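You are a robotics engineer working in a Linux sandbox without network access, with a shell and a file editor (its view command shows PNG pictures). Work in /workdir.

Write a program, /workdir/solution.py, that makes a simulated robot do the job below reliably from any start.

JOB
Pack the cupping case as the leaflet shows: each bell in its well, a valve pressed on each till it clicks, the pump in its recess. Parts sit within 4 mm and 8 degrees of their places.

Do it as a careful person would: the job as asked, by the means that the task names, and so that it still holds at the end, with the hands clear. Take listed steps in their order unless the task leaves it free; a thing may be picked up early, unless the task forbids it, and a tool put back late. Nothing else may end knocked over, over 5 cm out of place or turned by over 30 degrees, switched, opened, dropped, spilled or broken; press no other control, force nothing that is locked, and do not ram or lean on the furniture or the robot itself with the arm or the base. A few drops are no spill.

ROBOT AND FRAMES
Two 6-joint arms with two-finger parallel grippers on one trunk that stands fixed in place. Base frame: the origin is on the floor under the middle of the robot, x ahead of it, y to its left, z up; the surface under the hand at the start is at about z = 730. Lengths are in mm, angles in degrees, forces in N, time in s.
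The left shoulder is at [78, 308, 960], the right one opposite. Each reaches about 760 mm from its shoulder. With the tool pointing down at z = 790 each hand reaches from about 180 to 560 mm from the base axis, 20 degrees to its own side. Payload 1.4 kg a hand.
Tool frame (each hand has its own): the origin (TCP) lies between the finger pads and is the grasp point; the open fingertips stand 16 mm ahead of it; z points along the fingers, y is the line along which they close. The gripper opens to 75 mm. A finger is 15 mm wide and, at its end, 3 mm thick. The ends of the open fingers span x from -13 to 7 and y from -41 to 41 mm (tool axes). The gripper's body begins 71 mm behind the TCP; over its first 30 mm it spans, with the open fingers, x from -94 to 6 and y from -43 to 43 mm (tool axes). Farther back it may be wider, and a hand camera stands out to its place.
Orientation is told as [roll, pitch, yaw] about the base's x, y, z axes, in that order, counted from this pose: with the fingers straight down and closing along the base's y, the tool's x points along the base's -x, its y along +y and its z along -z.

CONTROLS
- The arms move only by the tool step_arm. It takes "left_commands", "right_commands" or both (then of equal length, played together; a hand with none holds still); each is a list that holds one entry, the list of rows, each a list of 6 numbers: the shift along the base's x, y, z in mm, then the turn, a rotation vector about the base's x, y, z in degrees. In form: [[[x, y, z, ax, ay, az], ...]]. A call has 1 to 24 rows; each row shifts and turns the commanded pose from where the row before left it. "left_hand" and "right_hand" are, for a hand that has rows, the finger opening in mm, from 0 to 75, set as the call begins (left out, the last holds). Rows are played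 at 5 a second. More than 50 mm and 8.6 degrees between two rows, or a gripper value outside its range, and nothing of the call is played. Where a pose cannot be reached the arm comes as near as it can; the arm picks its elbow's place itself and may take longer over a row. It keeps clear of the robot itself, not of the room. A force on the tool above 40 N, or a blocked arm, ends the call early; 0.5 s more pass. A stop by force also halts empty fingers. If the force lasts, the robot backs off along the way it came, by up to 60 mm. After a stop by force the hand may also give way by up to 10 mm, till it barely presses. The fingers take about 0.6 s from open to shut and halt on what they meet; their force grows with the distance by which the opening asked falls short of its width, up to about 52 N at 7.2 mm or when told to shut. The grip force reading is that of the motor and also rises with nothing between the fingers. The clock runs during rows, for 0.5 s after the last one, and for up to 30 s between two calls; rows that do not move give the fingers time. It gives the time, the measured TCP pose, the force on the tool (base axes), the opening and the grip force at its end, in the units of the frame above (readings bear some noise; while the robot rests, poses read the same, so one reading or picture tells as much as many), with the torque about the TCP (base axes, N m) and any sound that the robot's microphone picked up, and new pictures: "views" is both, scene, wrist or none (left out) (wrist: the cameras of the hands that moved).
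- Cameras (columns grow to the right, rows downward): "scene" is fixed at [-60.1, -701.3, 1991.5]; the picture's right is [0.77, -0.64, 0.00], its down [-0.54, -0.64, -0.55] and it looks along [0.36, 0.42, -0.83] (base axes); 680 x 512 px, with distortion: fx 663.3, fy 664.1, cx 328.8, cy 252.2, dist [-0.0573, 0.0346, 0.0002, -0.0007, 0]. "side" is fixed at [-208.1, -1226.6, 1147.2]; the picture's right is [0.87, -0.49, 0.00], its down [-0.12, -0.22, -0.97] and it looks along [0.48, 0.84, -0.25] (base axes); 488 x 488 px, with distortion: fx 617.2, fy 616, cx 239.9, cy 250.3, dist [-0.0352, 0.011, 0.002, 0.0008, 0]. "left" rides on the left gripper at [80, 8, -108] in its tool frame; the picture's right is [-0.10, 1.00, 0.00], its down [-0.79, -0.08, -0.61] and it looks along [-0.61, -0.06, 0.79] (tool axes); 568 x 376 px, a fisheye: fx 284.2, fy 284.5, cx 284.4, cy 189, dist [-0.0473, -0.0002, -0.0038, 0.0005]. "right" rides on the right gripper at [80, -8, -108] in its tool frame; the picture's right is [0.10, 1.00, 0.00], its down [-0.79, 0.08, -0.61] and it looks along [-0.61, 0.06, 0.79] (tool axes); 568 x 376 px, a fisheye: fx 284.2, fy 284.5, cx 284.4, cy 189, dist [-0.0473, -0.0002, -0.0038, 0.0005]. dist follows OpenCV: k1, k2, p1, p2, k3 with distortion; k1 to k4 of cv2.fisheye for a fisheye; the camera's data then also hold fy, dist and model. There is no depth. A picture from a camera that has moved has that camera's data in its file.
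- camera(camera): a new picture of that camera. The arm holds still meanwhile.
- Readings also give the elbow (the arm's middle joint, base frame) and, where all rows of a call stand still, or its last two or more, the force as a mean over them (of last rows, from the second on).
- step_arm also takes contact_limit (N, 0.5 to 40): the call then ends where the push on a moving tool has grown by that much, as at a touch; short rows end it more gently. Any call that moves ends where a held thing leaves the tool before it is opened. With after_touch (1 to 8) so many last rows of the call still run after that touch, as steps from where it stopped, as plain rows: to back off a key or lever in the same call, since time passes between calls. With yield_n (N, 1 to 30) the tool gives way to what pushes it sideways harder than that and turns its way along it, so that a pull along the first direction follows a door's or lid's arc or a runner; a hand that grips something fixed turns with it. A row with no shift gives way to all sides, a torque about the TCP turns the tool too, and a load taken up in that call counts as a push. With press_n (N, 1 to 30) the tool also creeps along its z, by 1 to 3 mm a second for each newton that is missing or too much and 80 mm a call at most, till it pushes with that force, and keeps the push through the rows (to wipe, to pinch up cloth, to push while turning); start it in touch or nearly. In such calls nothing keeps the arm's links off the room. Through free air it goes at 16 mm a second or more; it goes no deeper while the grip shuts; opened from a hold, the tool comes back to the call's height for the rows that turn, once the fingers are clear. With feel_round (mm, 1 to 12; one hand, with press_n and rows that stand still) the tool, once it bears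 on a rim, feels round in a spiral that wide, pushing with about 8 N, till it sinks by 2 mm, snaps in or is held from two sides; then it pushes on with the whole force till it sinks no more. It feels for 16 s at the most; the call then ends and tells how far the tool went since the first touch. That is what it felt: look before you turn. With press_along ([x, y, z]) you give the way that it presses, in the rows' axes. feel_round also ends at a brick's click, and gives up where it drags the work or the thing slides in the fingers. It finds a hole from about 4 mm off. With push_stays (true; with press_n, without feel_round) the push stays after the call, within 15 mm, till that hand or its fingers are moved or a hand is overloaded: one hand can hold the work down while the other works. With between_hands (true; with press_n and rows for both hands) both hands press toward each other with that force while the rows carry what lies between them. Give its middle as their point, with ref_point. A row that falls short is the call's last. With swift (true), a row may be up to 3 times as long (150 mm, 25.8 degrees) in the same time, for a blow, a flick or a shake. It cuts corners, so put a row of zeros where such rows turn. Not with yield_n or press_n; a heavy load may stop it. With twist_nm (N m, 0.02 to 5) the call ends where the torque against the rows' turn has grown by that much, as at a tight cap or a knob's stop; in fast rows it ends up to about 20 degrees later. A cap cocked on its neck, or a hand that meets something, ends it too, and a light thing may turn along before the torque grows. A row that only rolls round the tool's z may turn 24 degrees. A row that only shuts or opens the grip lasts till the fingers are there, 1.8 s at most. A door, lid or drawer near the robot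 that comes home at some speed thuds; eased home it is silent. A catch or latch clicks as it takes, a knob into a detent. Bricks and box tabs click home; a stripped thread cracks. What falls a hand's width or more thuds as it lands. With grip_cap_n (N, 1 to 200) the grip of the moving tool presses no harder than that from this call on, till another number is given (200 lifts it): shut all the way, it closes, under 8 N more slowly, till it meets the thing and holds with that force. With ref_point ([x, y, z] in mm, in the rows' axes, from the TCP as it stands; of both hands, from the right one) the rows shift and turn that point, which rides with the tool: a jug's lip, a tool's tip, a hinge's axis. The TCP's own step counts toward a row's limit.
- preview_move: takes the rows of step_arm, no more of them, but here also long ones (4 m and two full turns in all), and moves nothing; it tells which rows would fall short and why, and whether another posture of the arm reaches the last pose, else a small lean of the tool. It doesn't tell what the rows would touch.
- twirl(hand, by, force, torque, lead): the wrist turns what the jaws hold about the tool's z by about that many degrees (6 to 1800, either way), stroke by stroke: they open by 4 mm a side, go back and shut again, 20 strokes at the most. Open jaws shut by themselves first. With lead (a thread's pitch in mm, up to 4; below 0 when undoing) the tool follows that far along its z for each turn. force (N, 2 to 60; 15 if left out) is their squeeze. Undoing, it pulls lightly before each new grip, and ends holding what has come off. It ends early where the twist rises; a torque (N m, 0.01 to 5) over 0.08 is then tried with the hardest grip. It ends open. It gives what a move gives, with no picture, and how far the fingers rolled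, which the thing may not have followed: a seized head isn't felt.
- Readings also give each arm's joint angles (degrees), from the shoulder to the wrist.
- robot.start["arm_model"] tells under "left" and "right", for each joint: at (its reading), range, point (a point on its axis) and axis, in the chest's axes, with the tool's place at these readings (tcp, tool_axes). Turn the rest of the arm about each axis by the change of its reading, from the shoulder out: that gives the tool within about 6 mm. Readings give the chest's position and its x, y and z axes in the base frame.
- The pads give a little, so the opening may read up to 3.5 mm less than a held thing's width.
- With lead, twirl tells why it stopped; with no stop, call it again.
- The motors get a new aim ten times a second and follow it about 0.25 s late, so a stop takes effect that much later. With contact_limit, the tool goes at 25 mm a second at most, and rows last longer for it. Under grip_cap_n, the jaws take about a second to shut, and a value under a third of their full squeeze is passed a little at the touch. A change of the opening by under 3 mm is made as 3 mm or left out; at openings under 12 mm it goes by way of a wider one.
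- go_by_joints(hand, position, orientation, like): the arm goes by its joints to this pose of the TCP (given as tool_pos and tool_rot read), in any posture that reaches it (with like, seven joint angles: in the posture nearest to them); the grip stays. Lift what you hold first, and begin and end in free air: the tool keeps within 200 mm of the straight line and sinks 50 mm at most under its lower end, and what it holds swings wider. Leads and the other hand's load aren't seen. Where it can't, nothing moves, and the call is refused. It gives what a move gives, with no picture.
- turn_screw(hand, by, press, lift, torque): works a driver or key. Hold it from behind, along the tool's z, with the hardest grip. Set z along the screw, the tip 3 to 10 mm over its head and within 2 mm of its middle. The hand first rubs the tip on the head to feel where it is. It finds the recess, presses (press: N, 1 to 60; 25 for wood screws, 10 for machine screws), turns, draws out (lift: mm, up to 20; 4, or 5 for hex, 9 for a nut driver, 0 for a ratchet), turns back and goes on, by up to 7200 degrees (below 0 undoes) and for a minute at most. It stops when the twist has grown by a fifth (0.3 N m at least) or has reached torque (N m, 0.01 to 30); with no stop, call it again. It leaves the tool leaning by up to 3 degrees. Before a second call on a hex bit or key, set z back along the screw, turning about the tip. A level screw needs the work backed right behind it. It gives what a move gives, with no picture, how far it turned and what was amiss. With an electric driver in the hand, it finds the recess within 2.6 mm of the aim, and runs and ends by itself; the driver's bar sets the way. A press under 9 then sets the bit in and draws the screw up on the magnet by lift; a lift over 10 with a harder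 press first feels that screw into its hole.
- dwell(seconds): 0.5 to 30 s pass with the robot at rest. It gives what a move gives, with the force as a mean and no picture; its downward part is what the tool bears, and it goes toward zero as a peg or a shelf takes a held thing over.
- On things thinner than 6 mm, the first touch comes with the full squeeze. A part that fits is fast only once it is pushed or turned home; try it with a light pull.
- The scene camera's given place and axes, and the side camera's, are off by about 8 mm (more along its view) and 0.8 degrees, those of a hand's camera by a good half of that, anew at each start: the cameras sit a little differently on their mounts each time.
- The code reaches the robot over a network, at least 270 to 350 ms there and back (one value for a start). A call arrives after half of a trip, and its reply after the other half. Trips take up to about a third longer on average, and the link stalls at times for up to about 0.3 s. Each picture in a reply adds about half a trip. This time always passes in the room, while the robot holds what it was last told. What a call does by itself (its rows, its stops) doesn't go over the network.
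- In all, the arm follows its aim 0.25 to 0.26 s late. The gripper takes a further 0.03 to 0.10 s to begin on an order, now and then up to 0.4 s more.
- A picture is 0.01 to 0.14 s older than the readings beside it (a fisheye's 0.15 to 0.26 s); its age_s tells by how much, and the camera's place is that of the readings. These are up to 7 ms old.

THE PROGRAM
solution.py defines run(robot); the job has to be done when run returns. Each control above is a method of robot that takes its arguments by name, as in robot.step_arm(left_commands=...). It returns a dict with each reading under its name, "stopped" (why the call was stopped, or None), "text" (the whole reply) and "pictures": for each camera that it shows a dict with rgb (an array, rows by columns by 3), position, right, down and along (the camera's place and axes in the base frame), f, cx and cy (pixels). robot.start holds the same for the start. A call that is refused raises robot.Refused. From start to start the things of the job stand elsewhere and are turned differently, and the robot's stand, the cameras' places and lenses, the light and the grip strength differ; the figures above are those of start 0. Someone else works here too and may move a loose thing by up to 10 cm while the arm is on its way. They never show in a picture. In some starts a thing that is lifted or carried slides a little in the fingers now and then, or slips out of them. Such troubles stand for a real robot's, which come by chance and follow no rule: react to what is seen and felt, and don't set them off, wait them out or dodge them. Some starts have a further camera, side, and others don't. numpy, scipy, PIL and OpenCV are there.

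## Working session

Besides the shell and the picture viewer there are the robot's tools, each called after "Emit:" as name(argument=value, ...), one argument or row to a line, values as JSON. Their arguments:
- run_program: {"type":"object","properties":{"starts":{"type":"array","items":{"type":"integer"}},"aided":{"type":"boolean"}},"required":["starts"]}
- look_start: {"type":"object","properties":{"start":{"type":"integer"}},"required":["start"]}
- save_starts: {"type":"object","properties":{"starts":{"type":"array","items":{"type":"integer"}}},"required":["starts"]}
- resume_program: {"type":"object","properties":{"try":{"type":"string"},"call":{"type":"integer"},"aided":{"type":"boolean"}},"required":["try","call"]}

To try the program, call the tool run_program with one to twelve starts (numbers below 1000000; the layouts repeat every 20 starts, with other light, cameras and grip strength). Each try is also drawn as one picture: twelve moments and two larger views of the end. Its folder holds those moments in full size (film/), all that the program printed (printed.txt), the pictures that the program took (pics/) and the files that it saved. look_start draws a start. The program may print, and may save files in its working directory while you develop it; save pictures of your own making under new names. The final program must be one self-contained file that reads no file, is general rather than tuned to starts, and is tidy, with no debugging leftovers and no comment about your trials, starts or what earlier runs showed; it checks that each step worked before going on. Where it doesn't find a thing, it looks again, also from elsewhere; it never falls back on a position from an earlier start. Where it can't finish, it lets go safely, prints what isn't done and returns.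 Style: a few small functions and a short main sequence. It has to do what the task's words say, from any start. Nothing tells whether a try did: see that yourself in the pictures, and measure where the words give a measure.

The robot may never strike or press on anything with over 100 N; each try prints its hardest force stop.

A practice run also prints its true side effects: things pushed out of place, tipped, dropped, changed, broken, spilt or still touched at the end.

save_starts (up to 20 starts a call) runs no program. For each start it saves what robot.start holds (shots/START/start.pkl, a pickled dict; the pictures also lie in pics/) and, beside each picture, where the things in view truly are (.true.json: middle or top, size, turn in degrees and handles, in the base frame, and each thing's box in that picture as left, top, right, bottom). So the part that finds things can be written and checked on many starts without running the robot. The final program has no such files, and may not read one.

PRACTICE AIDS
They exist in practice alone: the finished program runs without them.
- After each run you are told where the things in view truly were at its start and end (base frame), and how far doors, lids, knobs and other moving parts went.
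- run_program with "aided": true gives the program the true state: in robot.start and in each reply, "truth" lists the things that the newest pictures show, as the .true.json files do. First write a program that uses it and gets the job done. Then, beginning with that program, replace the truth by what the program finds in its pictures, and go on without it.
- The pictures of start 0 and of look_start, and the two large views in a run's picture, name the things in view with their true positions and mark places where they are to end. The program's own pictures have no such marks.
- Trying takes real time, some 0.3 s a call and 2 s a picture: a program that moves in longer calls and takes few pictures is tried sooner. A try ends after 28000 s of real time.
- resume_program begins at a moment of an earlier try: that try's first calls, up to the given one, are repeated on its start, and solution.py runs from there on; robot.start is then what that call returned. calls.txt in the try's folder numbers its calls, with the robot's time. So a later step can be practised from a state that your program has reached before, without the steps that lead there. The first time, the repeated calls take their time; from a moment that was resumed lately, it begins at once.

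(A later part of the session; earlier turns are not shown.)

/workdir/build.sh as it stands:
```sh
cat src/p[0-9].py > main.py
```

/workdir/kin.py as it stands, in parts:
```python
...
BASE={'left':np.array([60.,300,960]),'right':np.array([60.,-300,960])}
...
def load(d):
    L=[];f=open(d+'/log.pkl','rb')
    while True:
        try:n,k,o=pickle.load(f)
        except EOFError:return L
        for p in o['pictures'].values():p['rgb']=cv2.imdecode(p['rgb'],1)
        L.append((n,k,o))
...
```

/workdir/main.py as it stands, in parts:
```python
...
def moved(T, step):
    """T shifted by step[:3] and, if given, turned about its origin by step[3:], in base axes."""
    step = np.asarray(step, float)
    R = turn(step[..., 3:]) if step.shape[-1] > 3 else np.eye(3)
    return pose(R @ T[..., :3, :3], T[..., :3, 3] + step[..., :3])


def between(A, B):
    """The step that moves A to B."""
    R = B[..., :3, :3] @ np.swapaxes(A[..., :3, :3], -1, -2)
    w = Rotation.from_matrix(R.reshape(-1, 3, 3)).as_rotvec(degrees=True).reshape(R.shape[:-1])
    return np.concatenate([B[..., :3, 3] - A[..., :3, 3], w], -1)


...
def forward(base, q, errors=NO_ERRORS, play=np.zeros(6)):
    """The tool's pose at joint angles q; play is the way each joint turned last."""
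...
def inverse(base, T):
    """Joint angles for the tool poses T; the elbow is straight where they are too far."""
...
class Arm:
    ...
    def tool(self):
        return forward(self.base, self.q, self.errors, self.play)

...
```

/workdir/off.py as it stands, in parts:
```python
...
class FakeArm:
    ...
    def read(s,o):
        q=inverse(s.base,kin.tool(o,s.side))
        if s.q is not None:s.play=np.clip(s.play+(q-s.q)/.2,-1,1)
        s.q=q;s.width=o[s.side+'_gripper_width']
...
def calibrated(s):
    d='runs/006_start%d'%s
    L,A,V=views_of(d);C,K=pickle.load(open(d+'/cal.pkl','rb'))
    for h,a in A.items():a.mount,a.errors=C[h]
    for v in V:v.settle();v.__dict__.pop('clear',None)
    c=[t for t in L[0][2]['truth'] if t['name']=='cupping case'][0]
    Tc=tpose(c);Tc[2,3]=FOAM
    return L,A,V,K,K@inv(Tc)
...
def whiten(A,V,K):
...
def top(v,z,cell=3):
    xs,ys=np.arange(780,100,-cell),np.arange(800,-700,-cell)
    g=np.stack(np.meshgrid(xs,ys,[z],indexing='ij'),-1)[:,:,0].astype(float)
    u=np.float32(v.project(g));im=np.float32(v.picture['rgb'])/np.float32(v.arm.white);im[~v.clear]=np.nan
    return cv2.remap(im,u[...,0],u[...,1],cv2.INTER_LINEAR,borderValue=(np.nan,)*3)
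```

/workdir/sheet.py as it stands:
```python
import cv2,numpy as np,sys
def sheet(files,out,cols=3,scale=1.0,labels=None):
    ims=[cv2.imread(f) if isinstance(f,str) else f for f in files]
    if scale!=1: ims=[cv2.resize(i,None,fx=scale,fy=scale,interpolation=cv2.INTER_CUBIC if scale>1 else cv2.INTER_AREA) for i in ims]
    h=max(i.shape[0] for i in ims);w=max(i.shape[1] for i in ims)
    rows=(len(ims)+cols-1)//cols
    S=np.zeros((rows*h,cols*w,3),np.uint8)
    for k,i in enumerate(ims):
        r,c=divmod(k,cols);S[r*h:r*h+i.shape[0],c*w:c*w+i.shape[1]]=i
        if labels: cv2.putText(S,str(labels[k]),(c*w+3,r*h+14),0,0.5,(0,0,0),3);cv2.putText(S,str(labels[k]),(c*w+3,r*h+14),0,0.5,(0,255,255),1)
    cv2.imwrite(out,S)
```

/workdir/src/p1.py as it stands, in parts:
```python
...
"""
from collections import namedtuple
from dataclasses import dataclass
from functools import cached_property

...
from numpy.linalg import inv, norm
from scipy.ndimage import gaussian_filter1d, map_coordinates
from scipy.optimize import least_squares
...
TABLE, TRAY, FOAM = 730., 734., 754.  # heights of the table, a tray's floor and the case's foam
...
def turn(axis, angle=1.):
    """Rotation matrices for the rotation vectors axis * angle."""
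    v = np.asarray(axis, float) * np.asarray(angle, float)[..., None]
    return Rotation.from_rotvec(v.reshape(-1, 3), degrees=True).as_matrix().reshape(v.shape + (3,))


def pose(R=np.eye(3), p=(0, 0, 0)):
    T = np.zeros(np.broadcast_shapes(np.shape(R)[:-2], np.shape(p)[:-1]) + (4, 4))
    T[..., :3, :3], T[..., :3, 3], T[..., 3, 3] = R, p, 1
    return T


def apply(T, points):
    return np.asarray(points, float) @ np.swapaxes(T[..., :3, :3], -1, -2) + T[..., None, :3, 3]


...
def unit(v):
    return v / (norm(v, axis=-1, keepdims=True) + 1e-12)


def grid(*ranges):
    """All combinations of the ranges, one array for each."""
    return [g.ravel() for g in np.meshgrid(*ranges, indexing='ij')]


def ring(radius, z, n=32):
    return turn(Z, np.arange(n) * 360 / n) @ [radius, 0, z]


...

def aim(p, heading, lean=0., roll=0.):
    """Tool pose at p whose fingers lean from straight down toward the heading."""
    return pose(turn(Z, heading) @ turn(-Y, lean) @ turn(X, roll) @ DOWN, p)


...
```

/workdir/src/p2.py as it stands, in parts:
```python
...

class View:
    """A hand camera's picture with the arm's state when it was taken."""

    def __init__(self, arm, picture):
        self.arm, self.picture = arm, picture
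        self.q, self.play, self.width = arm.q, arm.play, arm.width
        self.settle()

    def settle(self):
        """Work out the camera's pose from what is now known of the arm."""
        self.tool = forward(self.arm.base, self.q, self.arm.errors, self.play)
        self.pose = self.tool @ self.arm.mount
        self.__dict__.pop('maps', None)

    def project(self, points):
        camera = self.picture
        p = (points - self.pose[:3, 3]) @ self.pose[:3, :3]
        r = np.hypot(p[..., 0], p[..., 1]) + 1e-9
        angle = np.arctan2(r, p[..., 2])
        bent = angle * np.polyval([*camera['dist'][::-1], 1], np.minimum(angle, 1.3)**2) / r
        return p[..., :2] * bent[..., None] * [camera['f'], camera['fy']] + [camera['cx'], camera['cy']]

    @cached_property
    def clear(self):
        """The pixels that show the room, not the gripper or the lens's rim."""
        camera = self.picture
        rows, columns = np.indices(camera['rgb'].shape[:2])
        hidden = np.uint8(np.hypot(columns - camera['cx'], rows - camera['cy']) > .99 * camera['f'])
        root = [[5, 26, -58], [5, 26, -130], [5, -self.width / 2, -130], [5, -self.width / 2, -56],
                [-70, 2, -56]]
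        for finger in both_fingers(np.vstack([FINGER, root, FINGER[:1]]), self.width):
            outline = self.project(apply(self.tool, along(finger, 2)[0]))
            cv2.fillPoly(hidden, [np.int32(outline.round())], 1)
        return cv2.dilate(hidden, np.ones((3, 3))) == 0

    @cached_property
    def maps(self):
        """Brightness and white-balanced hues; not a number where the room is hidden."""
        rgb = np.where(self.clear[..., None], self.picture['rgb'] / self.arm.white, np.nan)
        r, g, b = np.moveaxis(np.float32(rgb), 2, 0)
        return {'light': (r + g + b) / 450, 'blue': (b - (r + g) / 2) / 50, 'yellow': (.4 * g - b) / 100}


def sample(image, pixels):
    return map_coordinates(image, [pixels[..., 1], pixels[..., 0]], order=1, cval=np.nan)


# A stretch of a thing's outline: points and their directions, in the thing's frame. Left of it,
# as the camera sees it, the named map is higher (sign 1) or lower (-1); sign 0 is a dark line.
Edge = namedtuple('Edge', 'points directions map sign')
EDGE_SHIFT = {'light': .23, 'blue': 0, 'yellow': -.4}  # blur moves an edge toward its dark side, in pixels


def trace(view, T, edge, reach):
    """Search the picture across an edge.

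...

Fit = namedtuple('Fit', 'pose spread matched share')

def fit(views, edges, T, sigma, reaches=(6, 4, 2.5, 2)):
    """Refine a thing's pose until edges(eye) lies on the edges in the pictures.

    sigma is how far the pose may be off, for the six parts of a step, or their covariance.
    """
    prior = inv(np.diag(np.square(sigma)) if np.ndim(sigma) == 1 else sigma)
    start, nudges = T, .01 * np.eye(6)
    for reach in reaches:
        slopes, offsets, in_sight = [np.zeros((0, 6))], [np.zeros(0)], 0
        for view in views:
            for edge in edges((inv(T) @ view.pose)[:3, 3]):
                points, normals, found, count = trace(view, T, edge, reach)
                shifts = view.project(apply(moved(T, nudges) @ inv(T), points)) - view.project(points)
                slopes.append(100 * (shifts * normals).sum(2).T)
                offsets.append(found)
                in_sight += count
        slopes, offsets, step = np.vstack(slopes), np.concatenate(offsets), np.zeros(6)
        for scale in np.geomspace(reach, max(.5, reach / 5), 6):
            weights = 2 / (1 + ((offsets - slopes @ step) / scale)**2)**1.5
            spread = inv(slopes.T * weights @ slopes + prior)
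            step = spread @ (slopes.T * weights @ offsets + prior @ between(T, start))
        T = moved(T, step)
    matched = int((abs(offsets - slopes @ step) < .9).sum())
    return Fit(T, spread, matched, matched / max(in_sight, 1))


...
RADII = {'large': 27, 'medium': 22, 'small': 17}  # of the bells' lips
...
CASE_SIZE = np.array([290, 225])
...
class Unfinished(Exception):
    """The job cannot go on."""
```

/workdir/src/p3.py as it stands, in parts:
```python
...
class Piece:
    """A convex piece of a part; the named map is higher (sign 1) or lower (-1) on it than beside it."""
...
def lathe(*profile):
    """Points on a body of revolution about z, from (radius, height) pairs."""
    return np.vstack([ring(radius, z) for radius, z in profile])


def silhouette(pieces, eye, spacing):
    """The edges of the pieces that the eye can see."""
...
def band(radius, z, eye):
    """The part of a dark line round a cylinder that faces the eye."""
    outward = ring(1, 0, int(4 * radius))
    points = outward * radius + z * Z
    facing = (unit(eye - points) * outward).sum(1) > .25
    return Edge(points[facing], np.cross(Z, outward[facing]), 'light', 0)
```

Emit:
run_program(
  starts=[17],
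)

```text
start 17: the program ran to its end; ended at 6 s after 15 calls; force stops 0; side effects: none; picture: runs/008_start17/film.png
truly, at the start (base frame, mm): cupping case middle [339.0, -54.0, 744.0], turned -170.0 degrees; medium cupping bell middle [200.0, 420.0, 762.0], turned 4.0 degrees; large cupping bell middle [225.0, 194.0, 766.0], turned 76.0 degrees; large cupping bell middle [450.0, 341.0, 766.0], turned 0.0 degrees; large cupping bell middle [357.0, 267.0, 766.0], turned -33.0 degrees; small cupping bell middle [467.0, 145.0, 766.0], turned -167.0 degrees; small cupping bell middle [412.0, 148.0, 766.0], turned -166.0 degrees; medium cupping bell middle [450.0, 255.0, 766.0], turned 0.0 degrees; medium cupping bell middle [247.0, 288.0, 766.0], turned -91.0 degrees; hand pump middle [280.0, -354.0, 750.0], turned 88.0 degrees; cup valve middle [428.0, -280.0, 742.0], turned -179.0 degrees; cup valve middle [438.0, -327.0, 742.0], turned 29.0 degrees; cup valve middle [443.0, -366.0, 742.0], turned 125.0 degrees; cup valve middle [440.0, -457.0, 742.0], turned -177.0 degrees; cup valve middle [373.0, -325.0, 742.0], turned -174.0 degrees; cup valve middle [395.0, -238.0, 742.0], turned -116.0 degrees
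truly, at the end (base frame, mm): cupping case middle [339.0, -54.0, 744.0], turned -170.0 degrees; medium cupping bell middle [200.0, 420.0, 762.0], turned 4.0 degrees; large cupping bell middle [225.0, 194.0, 766.0], turned 76.0 degrees; large cupping bell middle [450.0, 341.0, 766.0], turned 0.0 degrees; large cupping bell middle [357.0, 267.0, 766.0], turned -33.0 degrees; small cupping bell middle [467.0, 145.0, 766.0], turned -167.0 degrees; small cupping bell middle [412.0, 148.0, 766.0], turned -166.0 degrees; medium cupping bell middle [450.0, 255.0, 766.0], turned 0.0 degrees; medium cupping bell middle [247.0, 288.0, 766.0], turned -91.0 degrees; hand pump middle [280.0, -354.0, 750.0], turned 88.0 degrees; cup valve middle [428.0, -280.0, 742.0], turned -179.0 degrees; cup valve middle [438.0, -327.0, 742.0], turned 29.0 degrees; cup valve middle [443.0, -366.0, 742.0], turned 125.0 degrees; cup valve middle [440.0, -457.0, 742.0], turned -177.0 degrees; cup valve middle [373.0, -325.0, 742.0], turned -174.0 degrees; cup valve middle [395.0, -238.0, 742.0], turned -116.0 degrees
 14, 15, 16, 17, 18, 19, 20, 21 (row 7: the arm would meet the robot's body; short by 7.0 mm and 0.0 degrees; no clear posture reaches the last pose from here)
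body 800 right hand would fall short: row 7, 8, 9, 10, 11, 12, 13, 14, 15, 16, 17, 18, 19, 20, 21 (row 7: the arm would meet the robot's body; short by 7.0 mm and 0.0 degrees; no clear posture reaches the last pose from here)
body 860 right hand would fall short: row 15, 16, 17, 18, 19, 20, 21 (row 15: the arm would meet the robot's body; short by 10.0 mm and 0.0 degrees; no clear posture reaches the last pose from here)
side 750 right hand would fall short: row 12, 13, 14, 15, 16, 17, 18, 19, 20, 21 (row 12: the arm would meet the robot's body; short by 8.0 mm and 0.0 degrees; no clear posture reaches the last pose from here)
side 800 right hand would fall short: row 12, 13, 14, 15, 16, 17, 18, 19, 20, 21 (row 12: the arm would meet the robot's body; short by 8.0 mm and 0.0 degrees; no clear posture reaches the last pose from here)
side 860 right hand would fall short: row 14, 15, 16, 17, 18, 19, 20, 21 (row 14: the arm would meet the robot's body; short by 8.0 mm and 0.0 degrees; no clear posture reaches the last pose from here)
cam,lean-30 750 right hand would fall short: row 20, 21 (row 20: the arm would meet the robot's body; short by 7.0 mm and 0.0 degrees; no clear posture reaches the last pose from here; it does with the tool turned by [0.0, 15.0, 0.0] degrees about the base axes)
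cam,lean-30 800 right hand would fall short: row 17, 18, 19, 20, 21 (row 17: the arm would meet the robot's body; short by 6.0 mm and 0.0 degrees; no clear posture reaches the last pose from here)
cam,lean-30 860 right hand would fall short: row 17, 18, 19, 20, 21 (row 17: the arm would meet the robot's body; short by 8.0 mm and 0.0 degrees; no clear posture reaches the last pose from here)
cam2 750 right hand would fall short: row 9, 10, 11, 12, 13, 14, 15, 16, 17, 18, 19, 20, 21 (row 9: the arm would meet the robot's body; short by 5.0 mm and 0.0 degrees; no clear posture reaches the last pose from here)
cam2 800 right hand would fall short: row 13, 14, 15, 16, 17, 18, 19, 20, 21 (row 13: the arm would meet the robot's body; short by 7.0 mm and 0.0 degrees; no clear posture reaches the last pose from here)
cam2 860 right hand would fall short: row 12, 13, 14, 15, 16, 17, 18, 19, 20, 21 (row 12: the arm would meet the robot's body; short by 7.0 mm and 0.0 degrees; no clear posture reaches the last pose from here)
```

```bash
cd /workdir && cat > s10.py <<'E'
from off import *
def jac(b,q):
    T=forward(b,q);return (between(T,forward(b,q+.01*np.eye(6)))/.01).T*np.r_[[1e-3]*3,[np.pi/180]*3][:,None]*180/np.pi
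for s in (0,2):
    L=kin.load('runs/007_start%d'%s);b=kin.BASE['right']
    C=kin.tool(L[0][2],'right');D=[];TAU=[]
    for n,k,o in L[1:]:
        if 'right_commands' not in k:continue
        if o['stopped']:break
        for r in k['right_commands'][0]:C=moved(C,r)
        q=inverse(b,kin.tool(o,'right'));D.append(np.radians(inverse(b,C)-q));TAU.append(-jac(b,q).T@np.r_[o['right_ft_force'],o['right_ft_torque']])
    D,TAU=np.array(D),np.array(TAU)
    for j in range(6):
        p=np.polyfit(D[:,j],TAU[:,j],1);print(s,j,p,'corr',np.corrcoef(D[:,j],TAU[:,j])[0,1].round(2))
    print(np.c_[np.degrees(D[-14:]),TAU[-14:]][::2])
E
python s10.py
```

```text
0 0 [44.07 -0.03] corr 0.44
0 1 [ 2.83 -0.02] corr 0.03
0 2 [63.01 -0.36] corr 0.42
0 3 [-16.77  -0.22] corr -0.13
0 4 [-2.79 -0.01] corr -0.05
0 5 [ 3.54 -0.  ] corr 0.19
[[-0.14  0.1   0.3  -0.71 -0.18 -0.17 -0.12 -0.5  -0.95 -0.75 -0.02 -0.02]
 [-0.24  0.21  0.55 -0.77 -0.18 -0.17 -0.09  0.91  1.8   1.44  0.01 -0.04]
 [-0.09  0.43  0.37 -0.72 -0.19 -0.21 -0.17  0.15 -0.68 -0.81  0.    0.  ]
 [-0.09  0.59  0.51 -1.02 -0.19 -0.22 -0.33 -0.04 -1.2  -1.28 -0.08  0.08]
 [-0.09  0.74  0.67 -1.33 -0.19 -0.21 -0.2   1.34  0.47 -0.28 -0.03  0.03]
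 [-0.08  0.95  0.73 -1.59 -0.19 -0.22 -0.29  1.84  0.85 -0.17 -0.03  0.04]
 [-0.09  1.13  0.83 -1.88 -0.19 -0.21 -0.1   2.17  0.91 -0.33 -0.   -0.  ]]
2 0 [21.62 -0.01] corr 0.17
2 1 [-18.12   0.03] corr -0.18
2 2 [43.72 -0.28] corr 0.35
2 3 [-35.04  -0.16] corr -0.24
2 4 [ 0.56 -0.02] corr 0.01
2 5 [1.13 0.  ] corr 0.07
[[-0.1  -0.04  1.03 -0.83 -0.31 -0.29  0.02  0.08  0.1   0.06 -0.03  0.03]
 [-0.11  0.11  0.62 -0.77 -0.32 -0.28 -0.04  0.62  0.5   0.2  -0.12 -0.  ]
 [-0.14 -0.04  0.77 -0.67 -0.31 -0.25 -0.33  0.5   0.53  0.34 -0.14  0.07]
 [-0.14  0.12  0.84 -0.9  -0.31 -0.24 -0.35  0.47 -0.1  -0.41 -0.11  0.01]
 [-0.17  0.05  1.49 -1.58 -0.31 -0.22 -0.36  1.74  1.75  1.06 -0.14  0.05]
 [-0.1   0.51  1.08 -1.43 -0.31 -0.29 -0.27  3.05  3.36  2.17 -0.12  0.06]
 [-0.1   0.78  0.92 -1.54 -0.31 -0.29 -0.15  1.25  0.21 -0.53 -0.06  0.03]]
```

```bash
cd /workdir && python - <<'E'
s=open('src/p1.py').read()
s=s.replace('''def aim(p, heading, lean=0., roll=0.):''','''def aim(p, heading=0., lean=0., roll=0.):''')
s=s.replace('from collections import namedtuple\n','from collections import namedtuple\nfrom copy import copy\n')
s=s.replace("gaussian_filter1d, map_coordinates","gaussian_filter, gaussian_filter1d, map_coordinates, maximum_filter")
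open('src/p1.py','w').write(s)
s=open('src/p2.py').read()
s=s.replace('''class View:''','''# Hues under white light, as the logarithms of red / green and blue / green.
PALETTE = {'wood': (.16, -.24), 'green': (-.09, -.14), 'sky': (-.1, .12), 'white': (.02, -.02),
           'glass': (-.06, .02), 'yellow': (.15, -.9), 'pink': (.28, 0), 'navy': (-.22, .25),
           'azure': (-.5, .38)}


class View:''')
s=s.replace('''        self.__dict__.pop('maps', None)
''','''        for cached in 'clear', 'maps', 'hues':
            self.__dict__.pop(cached, None)
''')
s=s.replace('''

def sample(''','''
    @cached_property
    def hues(self):
        """The place in the palette of each pixel's hue, counted from 1; 0 where the room is hidden."""
        logs = np.log(cv2.GaussianBlur(self.picture['rgb'], (3, 3), 0) / self.arm.white + 12)
        hues = np.float32(logs[..., [0, 2]] - logs[..., [1]])
        return (1 + np.argmin([((hues - hue)**2).sum(2) for hue in np.float32([*PALETTE.values()])], 0)) * self.clear

    def without(self, parts):
        """This view with the parts blotted out."""
        hidden = np.zeros(self.clear.shape, np.uint8)
        for part in parts:
            for piece in part.kind.pieces:
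                pixels = self.project(apply(part.pose, piece.corners))
                if np.ptp(pixels, axis=0).max() < len(hidden):
                    cv2.fillConvexPoly(hidden, cv2.convexHull(np.int32(pixels.round())), 1)
        view = copy(self)
        view.maps = {name: np.where(hidden, np.nan, image) for name, image in self.maps.items()}
        return view


def hues_at(views, points):
    """For each view, the hue in which it shows each point; 0 if it has no good sight of it."""
    return np.array([map_coordinates(view.hues, np.moveaxis(view.project(points), -1, 0)[::-1], order=0)
                     * (norm(points - view.pose[:3, 3], axis=-1) < 480) for view in views])


def votes(hues, *names):
    """The share of the views that show each point in one of the named hues."""
    return np.isin(hues, [1 + list(PALETTE).index(name) for name in names]).sum(0) / ((hues > 0).sum(0) + .3)


def sample(''',1)
open('src/p2.py','w').write(s)
E
cat >> src/p3.py <<'E'


# A box with rounded edges: half its size without the rounding, and the rounding's radius.
Block = namedtuple('Block', 'pose half radius')


def rod(low, high, radius):
    return Block(pose(p=Z * (low + high) / 2), Z * (high - low) / 2, radius)


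def grips(height, depth, headings, leans):
    """Tool poses whose fingertips reach depth beyond the point of a part's axis at that height."""
    return aim(height * Z, *grid(headings, leans)) @ pose(p=[1, 0, depth - 16.5])


def lying(headings):
    return turn(Z, headings) @ turn(Y, 90)


UPRIGHT = np.eye(3)[None]
SPINS = pose(turn(Z, np.arange(0, 360, 10)))
ALL_LEANS = np.arange(-135, 136, 7.5)


@dataclass(eq=False)
class Kind:
    """What is known of a kind of part, in its own frame, whose z is the part's axis."""
    name: str
    count: int
    pieces: list  # its looks
    marks: dict  # hues, and the heights on its axis that show them; it is sought by the first
    blocks: list  # its bulk
    middle: float
    grips: np.ndarray
    widths: np.ndarray
    spins: np.ndarray  # turns that leave it the same
    slack: float  # the tilt from which it falls into a resting pose by itself
    spacing: float
    bands: tuple = ()

    @cached_property
    def corners(self):
        return np.vstack([piece.corners for piece in self.pieces])

    def edges(self, eye):
        return silhouette(self.pieces, eye, self.spacing) + [band(*line, eye) for line in self.bands]


def bell(size, count):
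    lip = RADII[size]
    wall = lip - 1.5
    dome = [(wall * np.cos(a), 34.5 + 20.5 * np.sin(a)) for a in np.radians([0, 13, 26, 39, 52, 65, 78])]
    return Kind(
        f'{size} bell', count,
        [Piece(lathe((lip - 1, 0), (lip, .6), (lip, 2.2), (lip - 1, 2.8)), 'blue', 1),
         Piece(lathe((wall, 2.8), *dome), 'blue', 1), Piece(lathe((4.7, 54.5), (4.7, 63.8)), 'blue', -1)],
        {'glass': [38]}, [rod(0, 57 - lip, lip - .5), rod(50, 60, 5)], middle=30,
        grips=grips(32, 6, 0, ALL_LEANS), widths=np.full(len(ALL_LEANS), 2 * wall), spins=SPINS, slack=16,
        spacing=2, bands=[(wall + .2, 13)])


def valve():
    across = grips(8.5, 4, 0, ALL_LEANS)
    endwise = pose(turn(X, [90, -90]), 11.5 * Z) @ grips(0, 5, 0, 0)
    return Kind(
        'valve', 8,
        [Piece(lathe((8.5, 0), (8.5, 14), (2.2, 16)), 'yellow', 1),
         Piece(lathe((2.2, 16), (3.25, 19.5), (3.25, 22.7)), 'yellow', 1)],
        {'yellow': [9]}, [rod(4, 9, 9.5), rod(15, 20, 3.5)], middle=9,
        grips=np.concatenate([across, endwise]), widths=np.r_[[17.] * len(across), 23, 23], spins=SPINS,
        slack=23, spacing=1.2)


def pump():
    handle = Block(pose(p=89.4 * Z), np.array([11.6, 22.9, 4.6]), 4.4)
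    octants, rounding = np.transpose(grid(*[[-1, 1]] * 3)), unit(np.transpose(grid(*[[-1, 0, 1]] * 3)))
    box = apply(handle.pose, (octants[:, None] * handle.half + rounding * handle.radius).reshape(-1, 3))
    rolls, leans = np.arange(-24, 25, 8), np.arange(-15, 31, 7.5)
    both = np.concatenate([grips(5, 3, rolls, 90 + leans), grips(5, 3, 180 + rolls, leans - 90)])
    return Kind(
        'pump', 1,
        [Piece(lathe((7.8, -99), (10.9, -79.3)), 'light', -1),
         Piece(lathe((10.9, -79.3), (15.8, -71.3), (15.8, 42.9)), 'light', 1),
         Piece(lathe((15.8, 42.9), (15.8, 56.8)), 'blue', 1), Piece(box, 'blue', 1)],
        {'azure': [89, 50], 'white': np.arange(-70, 40, 15)}, [rod(-85, 80, 16), handle], middle=0,
        grips=both, widths=np.full(len(both), 32.), spins=SPINS[:1], slack=0, spacing=3)


BELLS = {'large': bell('large', 3), 'medium': bell('medium', 3), 'small': bell('small', 2)}
VALVE, PUMP = valve(), pump()


@dataclass(eq=False)
class Part:
    kind: Kind
    pose: np.ndarray
    packed: bool = False

    @property
    def middle(self):
        return self.pose[:3, 3] + self.kind.middle * self.pose[:3, 2]

    @property
    def lowest(self):
        return apply(self.pose, self.kind.corners)[:, 2].min()
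E
cat > src/p5.py <<'E'


# ---------------------------------------------------------------- the table and what is on it

def gap(points, blocks):
    """The distance of each point from the nearest block."""
    nearest = np.full(points.shape[:-1], 99.)
    for block in blocks:
        reach = abs(block.pose[:3, :3]) @ block.half + block.radius + 25
        near = (abs(points - block.pose[:3, 3]) < reach).all(-1)
        beyond = abs((points[near] - block.pose[:3, 3]) @ block.pose[:3, :3]) - block.half
        distance = norm(np.maximum(beyond, 0), axis=-1) + np.minimum(beyond.max(-1), 0) - block.radius
        nearest[near] = np.minimum(nearest[near], distance)
    return nearest


def slab(T, size, top):
    """A block that stands on the table, with the place and heading of T."""
    return Block(pose(T[:3, :3], [*T[:2, 3], top - 100]), np.r_[np.divide(size, 2), 100], 0)


def rims(T, size, top):
    """The four thin walls round a tray."""
    return [slab(T @ pose(p=side * np.r_[np.subtract(size, 4) / 2, 0]), np.where(side[:2], 4, size), top)
            for side in (X, -X, Y, -Y)]


def plane(z, cell=3):
    """A grid of points over the table."""
    xs, ys = np.arange(140., 800, cell), np.arange(-750., 950, cell)
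    return np.stack(np.meshgrid(xs, ys, [z], indexing='ij'), -1)[:, :, 0]


def rectangle(points, mask, what):
    """The pose and the size of the rectangle round the mask's largest patch."""
    mask = cv2.morphologyEx(np.uint8(mask), cv2.MORPH_OPEN, np.ones((3, 3)))
    count, patches, stats, _ = cv2.connectedComponentsWithStats(mask)
    if count < 2:
        raise Unfinished(f'the {what} was not found')
    patch = points[patches == 1 + stats[1:, cv2.CC_STAT_AREA].argmax()]
    middle, size, heading = cv2.minAreaRect(np.float32(patch[:, :2]))
    return pose(turn(Z, heading), [*middle, TABLE]), np.add(size, 3)


RESTING = [5, 5, 1, .2, .2, 12]  # how far a part's guessed pose on a floor may be off
OWN_BODY = [Block(pose(p=[40, 0, 821]), np.array([122, 450, 36]), 6),
            *[Block(pose(p=[60, y, 900]), 90 * Z, 60) for y in (-300, 0, 300)]]


class Table:
    """The case, the trays, the things beside them and the parts."""

    def __init__(self, case, views):
        self.case, self.parts = case, []
        points = plane(TRAY + 6)
        hues = hues_at(views, points)
        beside = gap(points, [slab(case, CASE_SIZE + 8, FOAM)]) > 0
        self.trays = [rectangle(points, beside & (votes(hues, hue) > .5), 'tray') for hue in ('green', 'sky')]
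        behind = beside & (points[..., 0] > case[0, 3] + 120) & (abs(points[..., 1] - case[1, 3]) < 300)
        leaflet = rectangle(points, behind & (votes(hues, 'white') > .5), 'leaflet')
        points = plane(TABLE + 85)
        basin = rectangle(points, votes(hues_at(views, points), 'pink', 'yellow') > .8, 'basin')
        self.fixtures = OWN_BODY + [slab(*leaflet, TABLE + 300), slab(*basin, TABLE + 100)]

    @property
    def floors(self):
        return [slab(pose(p=1000 * X), (1700, 2000), TABLE), *[slab(*tray, TRAY) for tray in self.trays],
                slab(self.case, CASE_SIZE, FOAM)]

    def floor(self, place):
        """The height of what a thing would rest on there."""
        return max([TABLE] + [block.pose[2, 3] + block.half[2] for block in self.floors
                              if gap(np.r_[place[:2], TABLE - 1][None], [block]) < 0])

    def obstacles(self, but=()):
        walls = [wall for tray in self.trays for wall in rims(*tray, TRAY + 9)]
        return self.fixtures + walls + rims(self.case, CASE_SIZE, FOAM + 4) + [
            block._replace(pose=part.pose @ block.pose)
            for part in self.parts if part not in but for block in part.kind.blocks]

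    def resting(self, kind, R, place, height=None):
        """The poses of a part on the floor whose axis, at that height, lies over the place."""
        T = pose(R, place - R[..., 2] * (kind.middle if height is None else height))
        T[..., 2, 3] += self.floor(place) - apply(T, kind.corners)[..., 2].min(-1)
        return T

    def identify(self, kinds, views, place):
        """The part of one of these kinds that the views show at the place, or None."""
        views = sorted([view for view in views if hues_at([view], place + ring(12, 0, 4)).all()],
                       key=lambda view: norm(view.pose[:3, 3] - place))[:4]
        best = []
        for attitudes in UPRIGHT, lying(np.arange(0, 360, 4 if PUMP in kinds else 40)):
            for kind in kinds:
                guesses = self.resting(kind, attitudes, place, next(iter(kind.marks.values()))[0])
                if kind is PUMP:
                    match = sum(votes(hues_at(views, apply(guesses, np.outer(heights, Z))), hue).mean(1)
                                for hue, heights in kind.marks.items())
                    guesses = guesses[[match.argmax()]] if match.max() > 1 else []
                best += [(fit(views, kind.edges, T, RESTING, (8, 5, 3, 2)), kind) for T in guesses]
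            found, kind = max(best, key=lambda pair: pair[0].score, default=(None, None))
            if found and found.share > .7 and kind is not VALVE:
                break
        return Part(kind, found.pose) if found and found.share > .5 and found.matched > 30 else None

    def missing(self, kind):
        return kind.count - sum(part.kind is kind for part in self.parts)

    def search(self, views):
        """Add the parts that the views show and that are not yet known."""
        for kinds, height, radius in ([PUMP], 16, 10), ([VALVE], 9, 7), (BELLS.values(), 38, 16):
            hue, seeds = next(iter(next(iter(kinds)).marks)), []
            for floor in TRAY, FOAM:
                points = plane(floor + height)
                share = votes(hues_at(views, points), hue)
                peak = gaussian_filter(share, radius / 6) - gaussian_filter(share, radius / 1.5)
                found = (peak == maximum_filter(peak, radius)) & (peak > .15)
                seeds += [(strength, place) for strength, place in zip(peak[found], points[found])
                          if abs(self.floor(place) - floor) < 10]
            for _, place in sorted(seeds, key=lambda seed: -seed[0])[:24]:
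                wanted = [kind for kind in kinds if self.missing(kind)]
                taken = self.fixtures + self.obstacles()[len(self.obstacles(self.parts)):]
                if wanted and gap(place[None], taken) > 2:
                    self.parts += filter(None, [self.identify(wanted, views, place)])
E
python - <<'E'
s=open('/workdir/src/p2.py').read()
s=s.replace("Fit = namedtuple('Fit', 'pose spread matched share')","Fit = namedtuple('Fit', 'pose spread matched share score')")
s=s.replace("matched / max(in_sight, 1))","matched / max(in_sight, 1), 3 * matched - in_sight)")
open('/workdir/src/p2.py','w').write(s)
E
sh build.sh
cat >> off.py <<'E'
def drawtop(W,views,extra=None):
    import warnings;warnings.simplefilter('ignore')
    im=np.uint8(np.clip(np.nan_to_num(np.nanmedian([top(v,742,2) for v in views],0)),0,255))[...,::-1].copy()
    px=lambda P:np.int32(np.c_[(800-P[:,1])/2,(780-P[:,0])/2]*16)
    for b in W.obstacles(W.parts):
        c=apply(b.pose,np.array([[1,1,0],[1,-1,0],[-1,-1,0],[-1,1,0]])*(b.half+b.radius));cv2.polylines(im,[px(c)],True,(0,0,255),1,cv2.LINE_AA,4)
    for p in W.parts:
        for pc in p.kind.pieces:cv2.polylines(im,[cv2.convexHull(px(apply(p.pose,pc.corners)))],True,(255,0,255) if p.packed else (0,0,0),1,cv2.LINE_AA,4)
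    return im
E
cat > t2.py <<'E'
from off import *
import time
ims=[]
for s in (2,5,8,13,14,17):
    L,A,V,K,G=calibrated(s);whiten(A,V,K)
    sv=[v for h in A for k,v in enumerate([v for v in V if v.arm.side==h][:13]) if k!=10]
    t0=time.time();W=Table(K,sv);t1=time.time();W.search(sv)
    print(s,round(t1-t0,1),round(time.time()-t1,1),[t[1] for t in W.trays],[W.missing(k) for k in (*BELLS.values(),VALVE,PUMP)])
    out=[]
    for t in sv[8].truth+sv[-1].truth:
        if 'case' in t['name']:continue
        p=apply(G,[t['centre']])[0];c=lambda q:q.pose[:3,3]+q.pose[:3,2]*t['size'][2]/2*(q.kind is not PUMP)
        q=min(W.parts,key=lambda q:norm(c(q)-p))
        if norm(c(q)-p)>5 or q.kind.name.split()[0] not in t['name'] or (q.kind is not PUMP and abs(abs(q.pose[2,2])-(t['tilt']<45))>.1):print('   BAD',t['name'],q.kind.name,c(q)-p)
    ims.append(drawtop(W,sv))
sheet(ims,'v/a.png',2)
E
python t2.py
```

```text
2 1.0 5.0 [array([274.72, 335.02]), array([267., 327.])] [0, 0, 0, 0, 0]
   BAD medium cupping bell medium bell [-4.44 -0.64  2.54]
   BAD medium cupping bell medium bell [-4.44 -0.64  2.54]Traceback (most recent call last):
  File "/workdir/t2.py", line 7, in <module>
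    t0=time.time();W=Table(K,sv);t1=time.time();W.search(sv)
                                                ~~~~~~~~^^^^
  File "/workdir/main.py", line 717, in search
    self.parts += filter(None, [self.identify(wanted, views, place)])
                                ~~~~~~~~~~~~~^^^^^^^^^^^^^^^^^^^^^^
  File "/workdir/main.py", line 690, in identify
    match = sum(votes(hues_at(views, apply(guesses, np.outer(heights, Z))), hue).mean(1)
                for hue, heights in kind.marks.items())
  File "/workdir/main.py", line 690, in <genexpr>
    match = sum(votes(hues_at(views, apply(guesses, np.outer(heights, Z))), hue).mean(1)
                ~~~~~~~~~~~~~~~~~~~~~~~~~~~~~~~~~~~~~~~~~~~~~~~~~~~~~~~~~~~~~~~~~~~~~^^^
    rcount = _count_reduce_items(arr, axis, keepdims=keepdims, where=where)
    items *= arr.shape[mu.normalize_axis_index(ax, arr.ndim)]
                       ~~~~~~~~~~~~~~~~~~~~~~~^^^^^^^^^^^^^^
numpy.exceptions.AxisError: axis 1 is out of bounds for array of dimension 0
```

View /workdir/v/a.png

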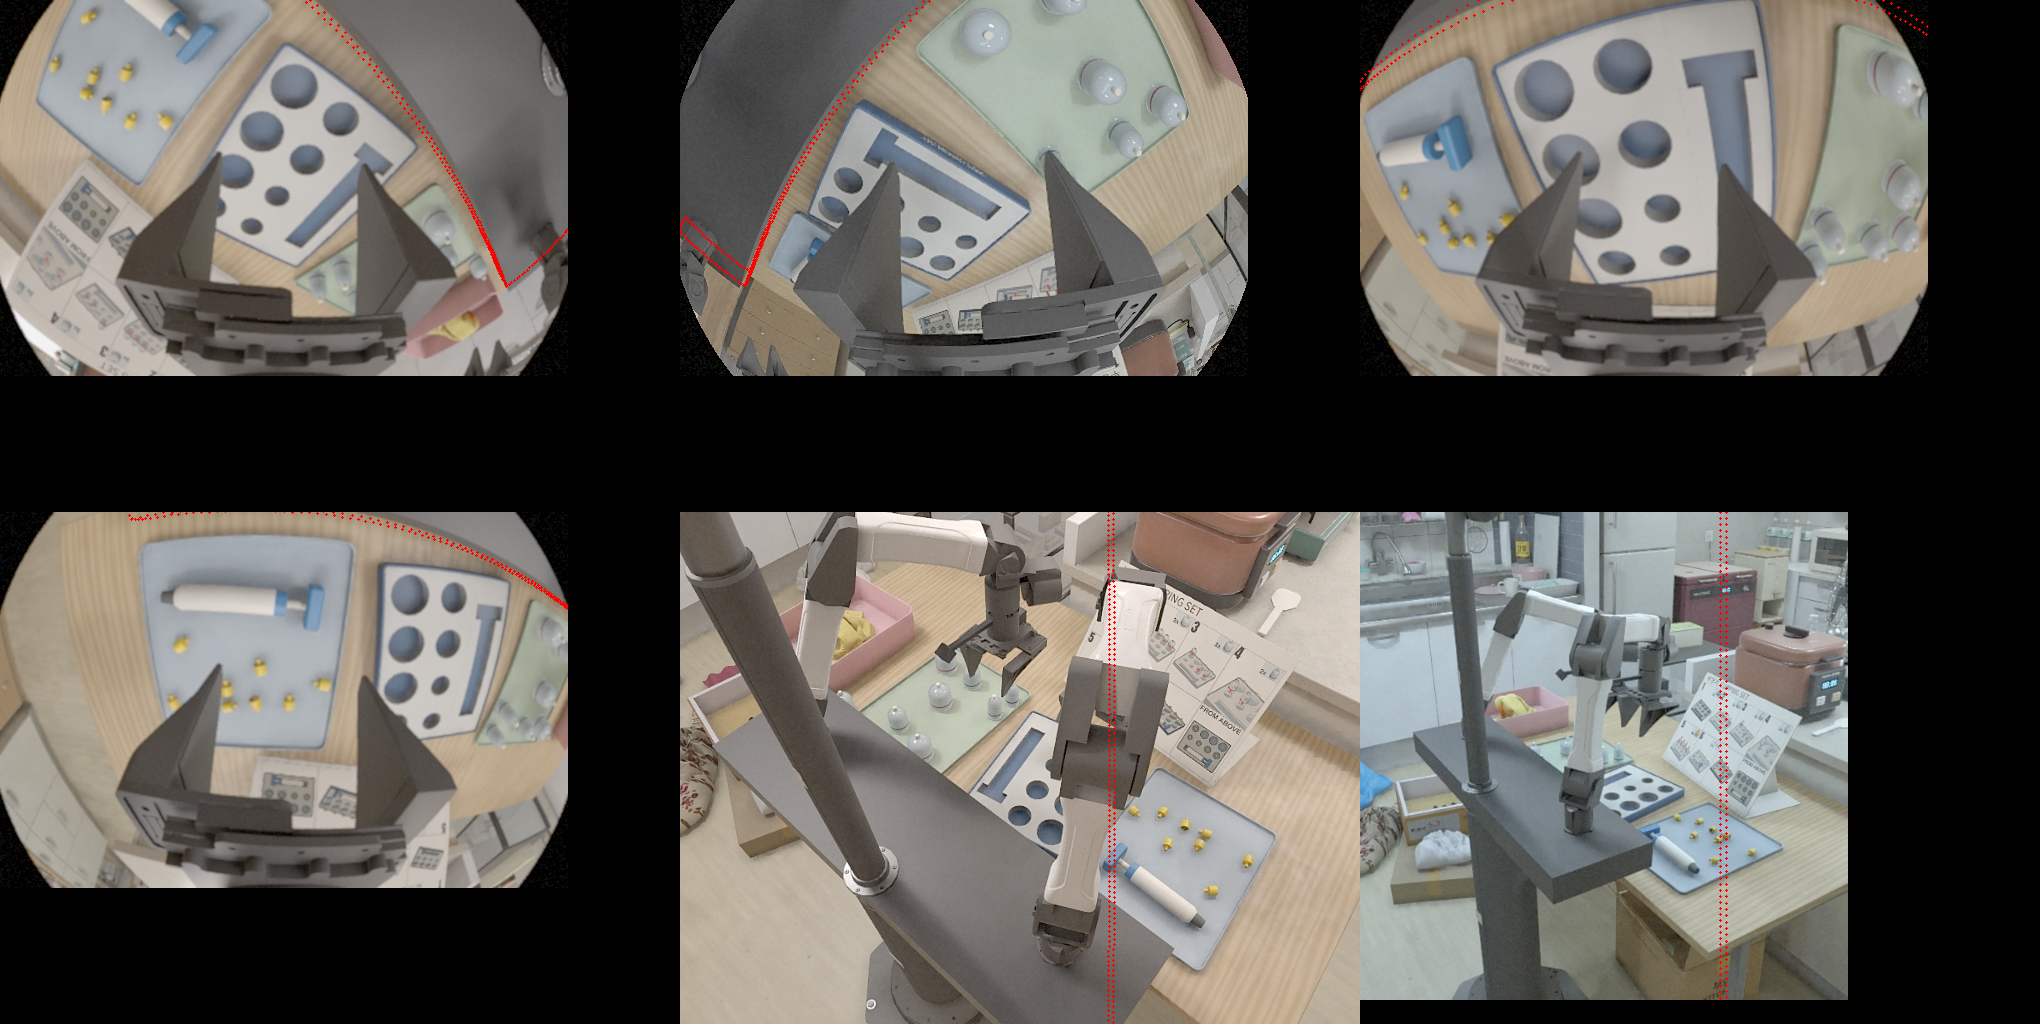

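```bash
cd /workdir && python - <<'E'
s=open('/workdir/src/p5.py').read()
s=s.replace('''        best = []
''','''        if not views:
            return None
        best = []
''')
open('/workdir/src/p5.py','w').write(s)
E
sh build.sh; rm v/a.png; python t2.py
```

```text
2 1.0 4.7 [array([274.72, 335.02]), array([267., 327.])] [0, 0, 0, 0, 0]
   BAD medium cupping bell medium bell [-4.44 -0.64  2.54]
   BAD medium cupping bell medium bell [-4.44 -0.64  2.54]
5 0.8 18.1 [array([333.87, 274.52]), array([267., 267.])] [0, 1, 1, 0, 0]
   BAD medium cupping bell large bell [  14.66 -111.1     5.42]
   BAD small cupping bell large bell [-70.37  14.8    0.14]
   BAD medium cupping bell large bell [  14.66 -111.1     5.42]
   BAD small cupping bell medium bell [ 7.49 59.52  1.26]
8 0.8 11.1 [array([333., 276.]), array([267., 327.])] [1, 0, 0, 0, 0]
   BAD large cupping bell medium bell [-55.24 -93.28   4.55]
   BAD large cupping bell medium bell [-55.24 -93.28   4.55]
13 0.9 9.0 [array([335.16, 276.5 ]), array([268.81, 326.11])] [0, 0, 0, 0, 0]
14 0.9 18.5 [array([276., 333.]), array([327., 270.])] [1, 1, 0, 0, 0]
   BAD medium cupping bell medium bell [85.23 43.27  0.4 ]
   BAD large cupping bell medium bell [ 91.16 -51.73   0.4 ]
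   BAD medium cupping bell medium bell [ 8.25 72.33  0.4 ]
   BAD large cupping bell medium bell [ 91.16 -51.73   0.4 ]
17 1.0 6.8 [array([275.91, 335.32]), array([328.63, 270.85])] [0, 0, 0, 0, 0]
```

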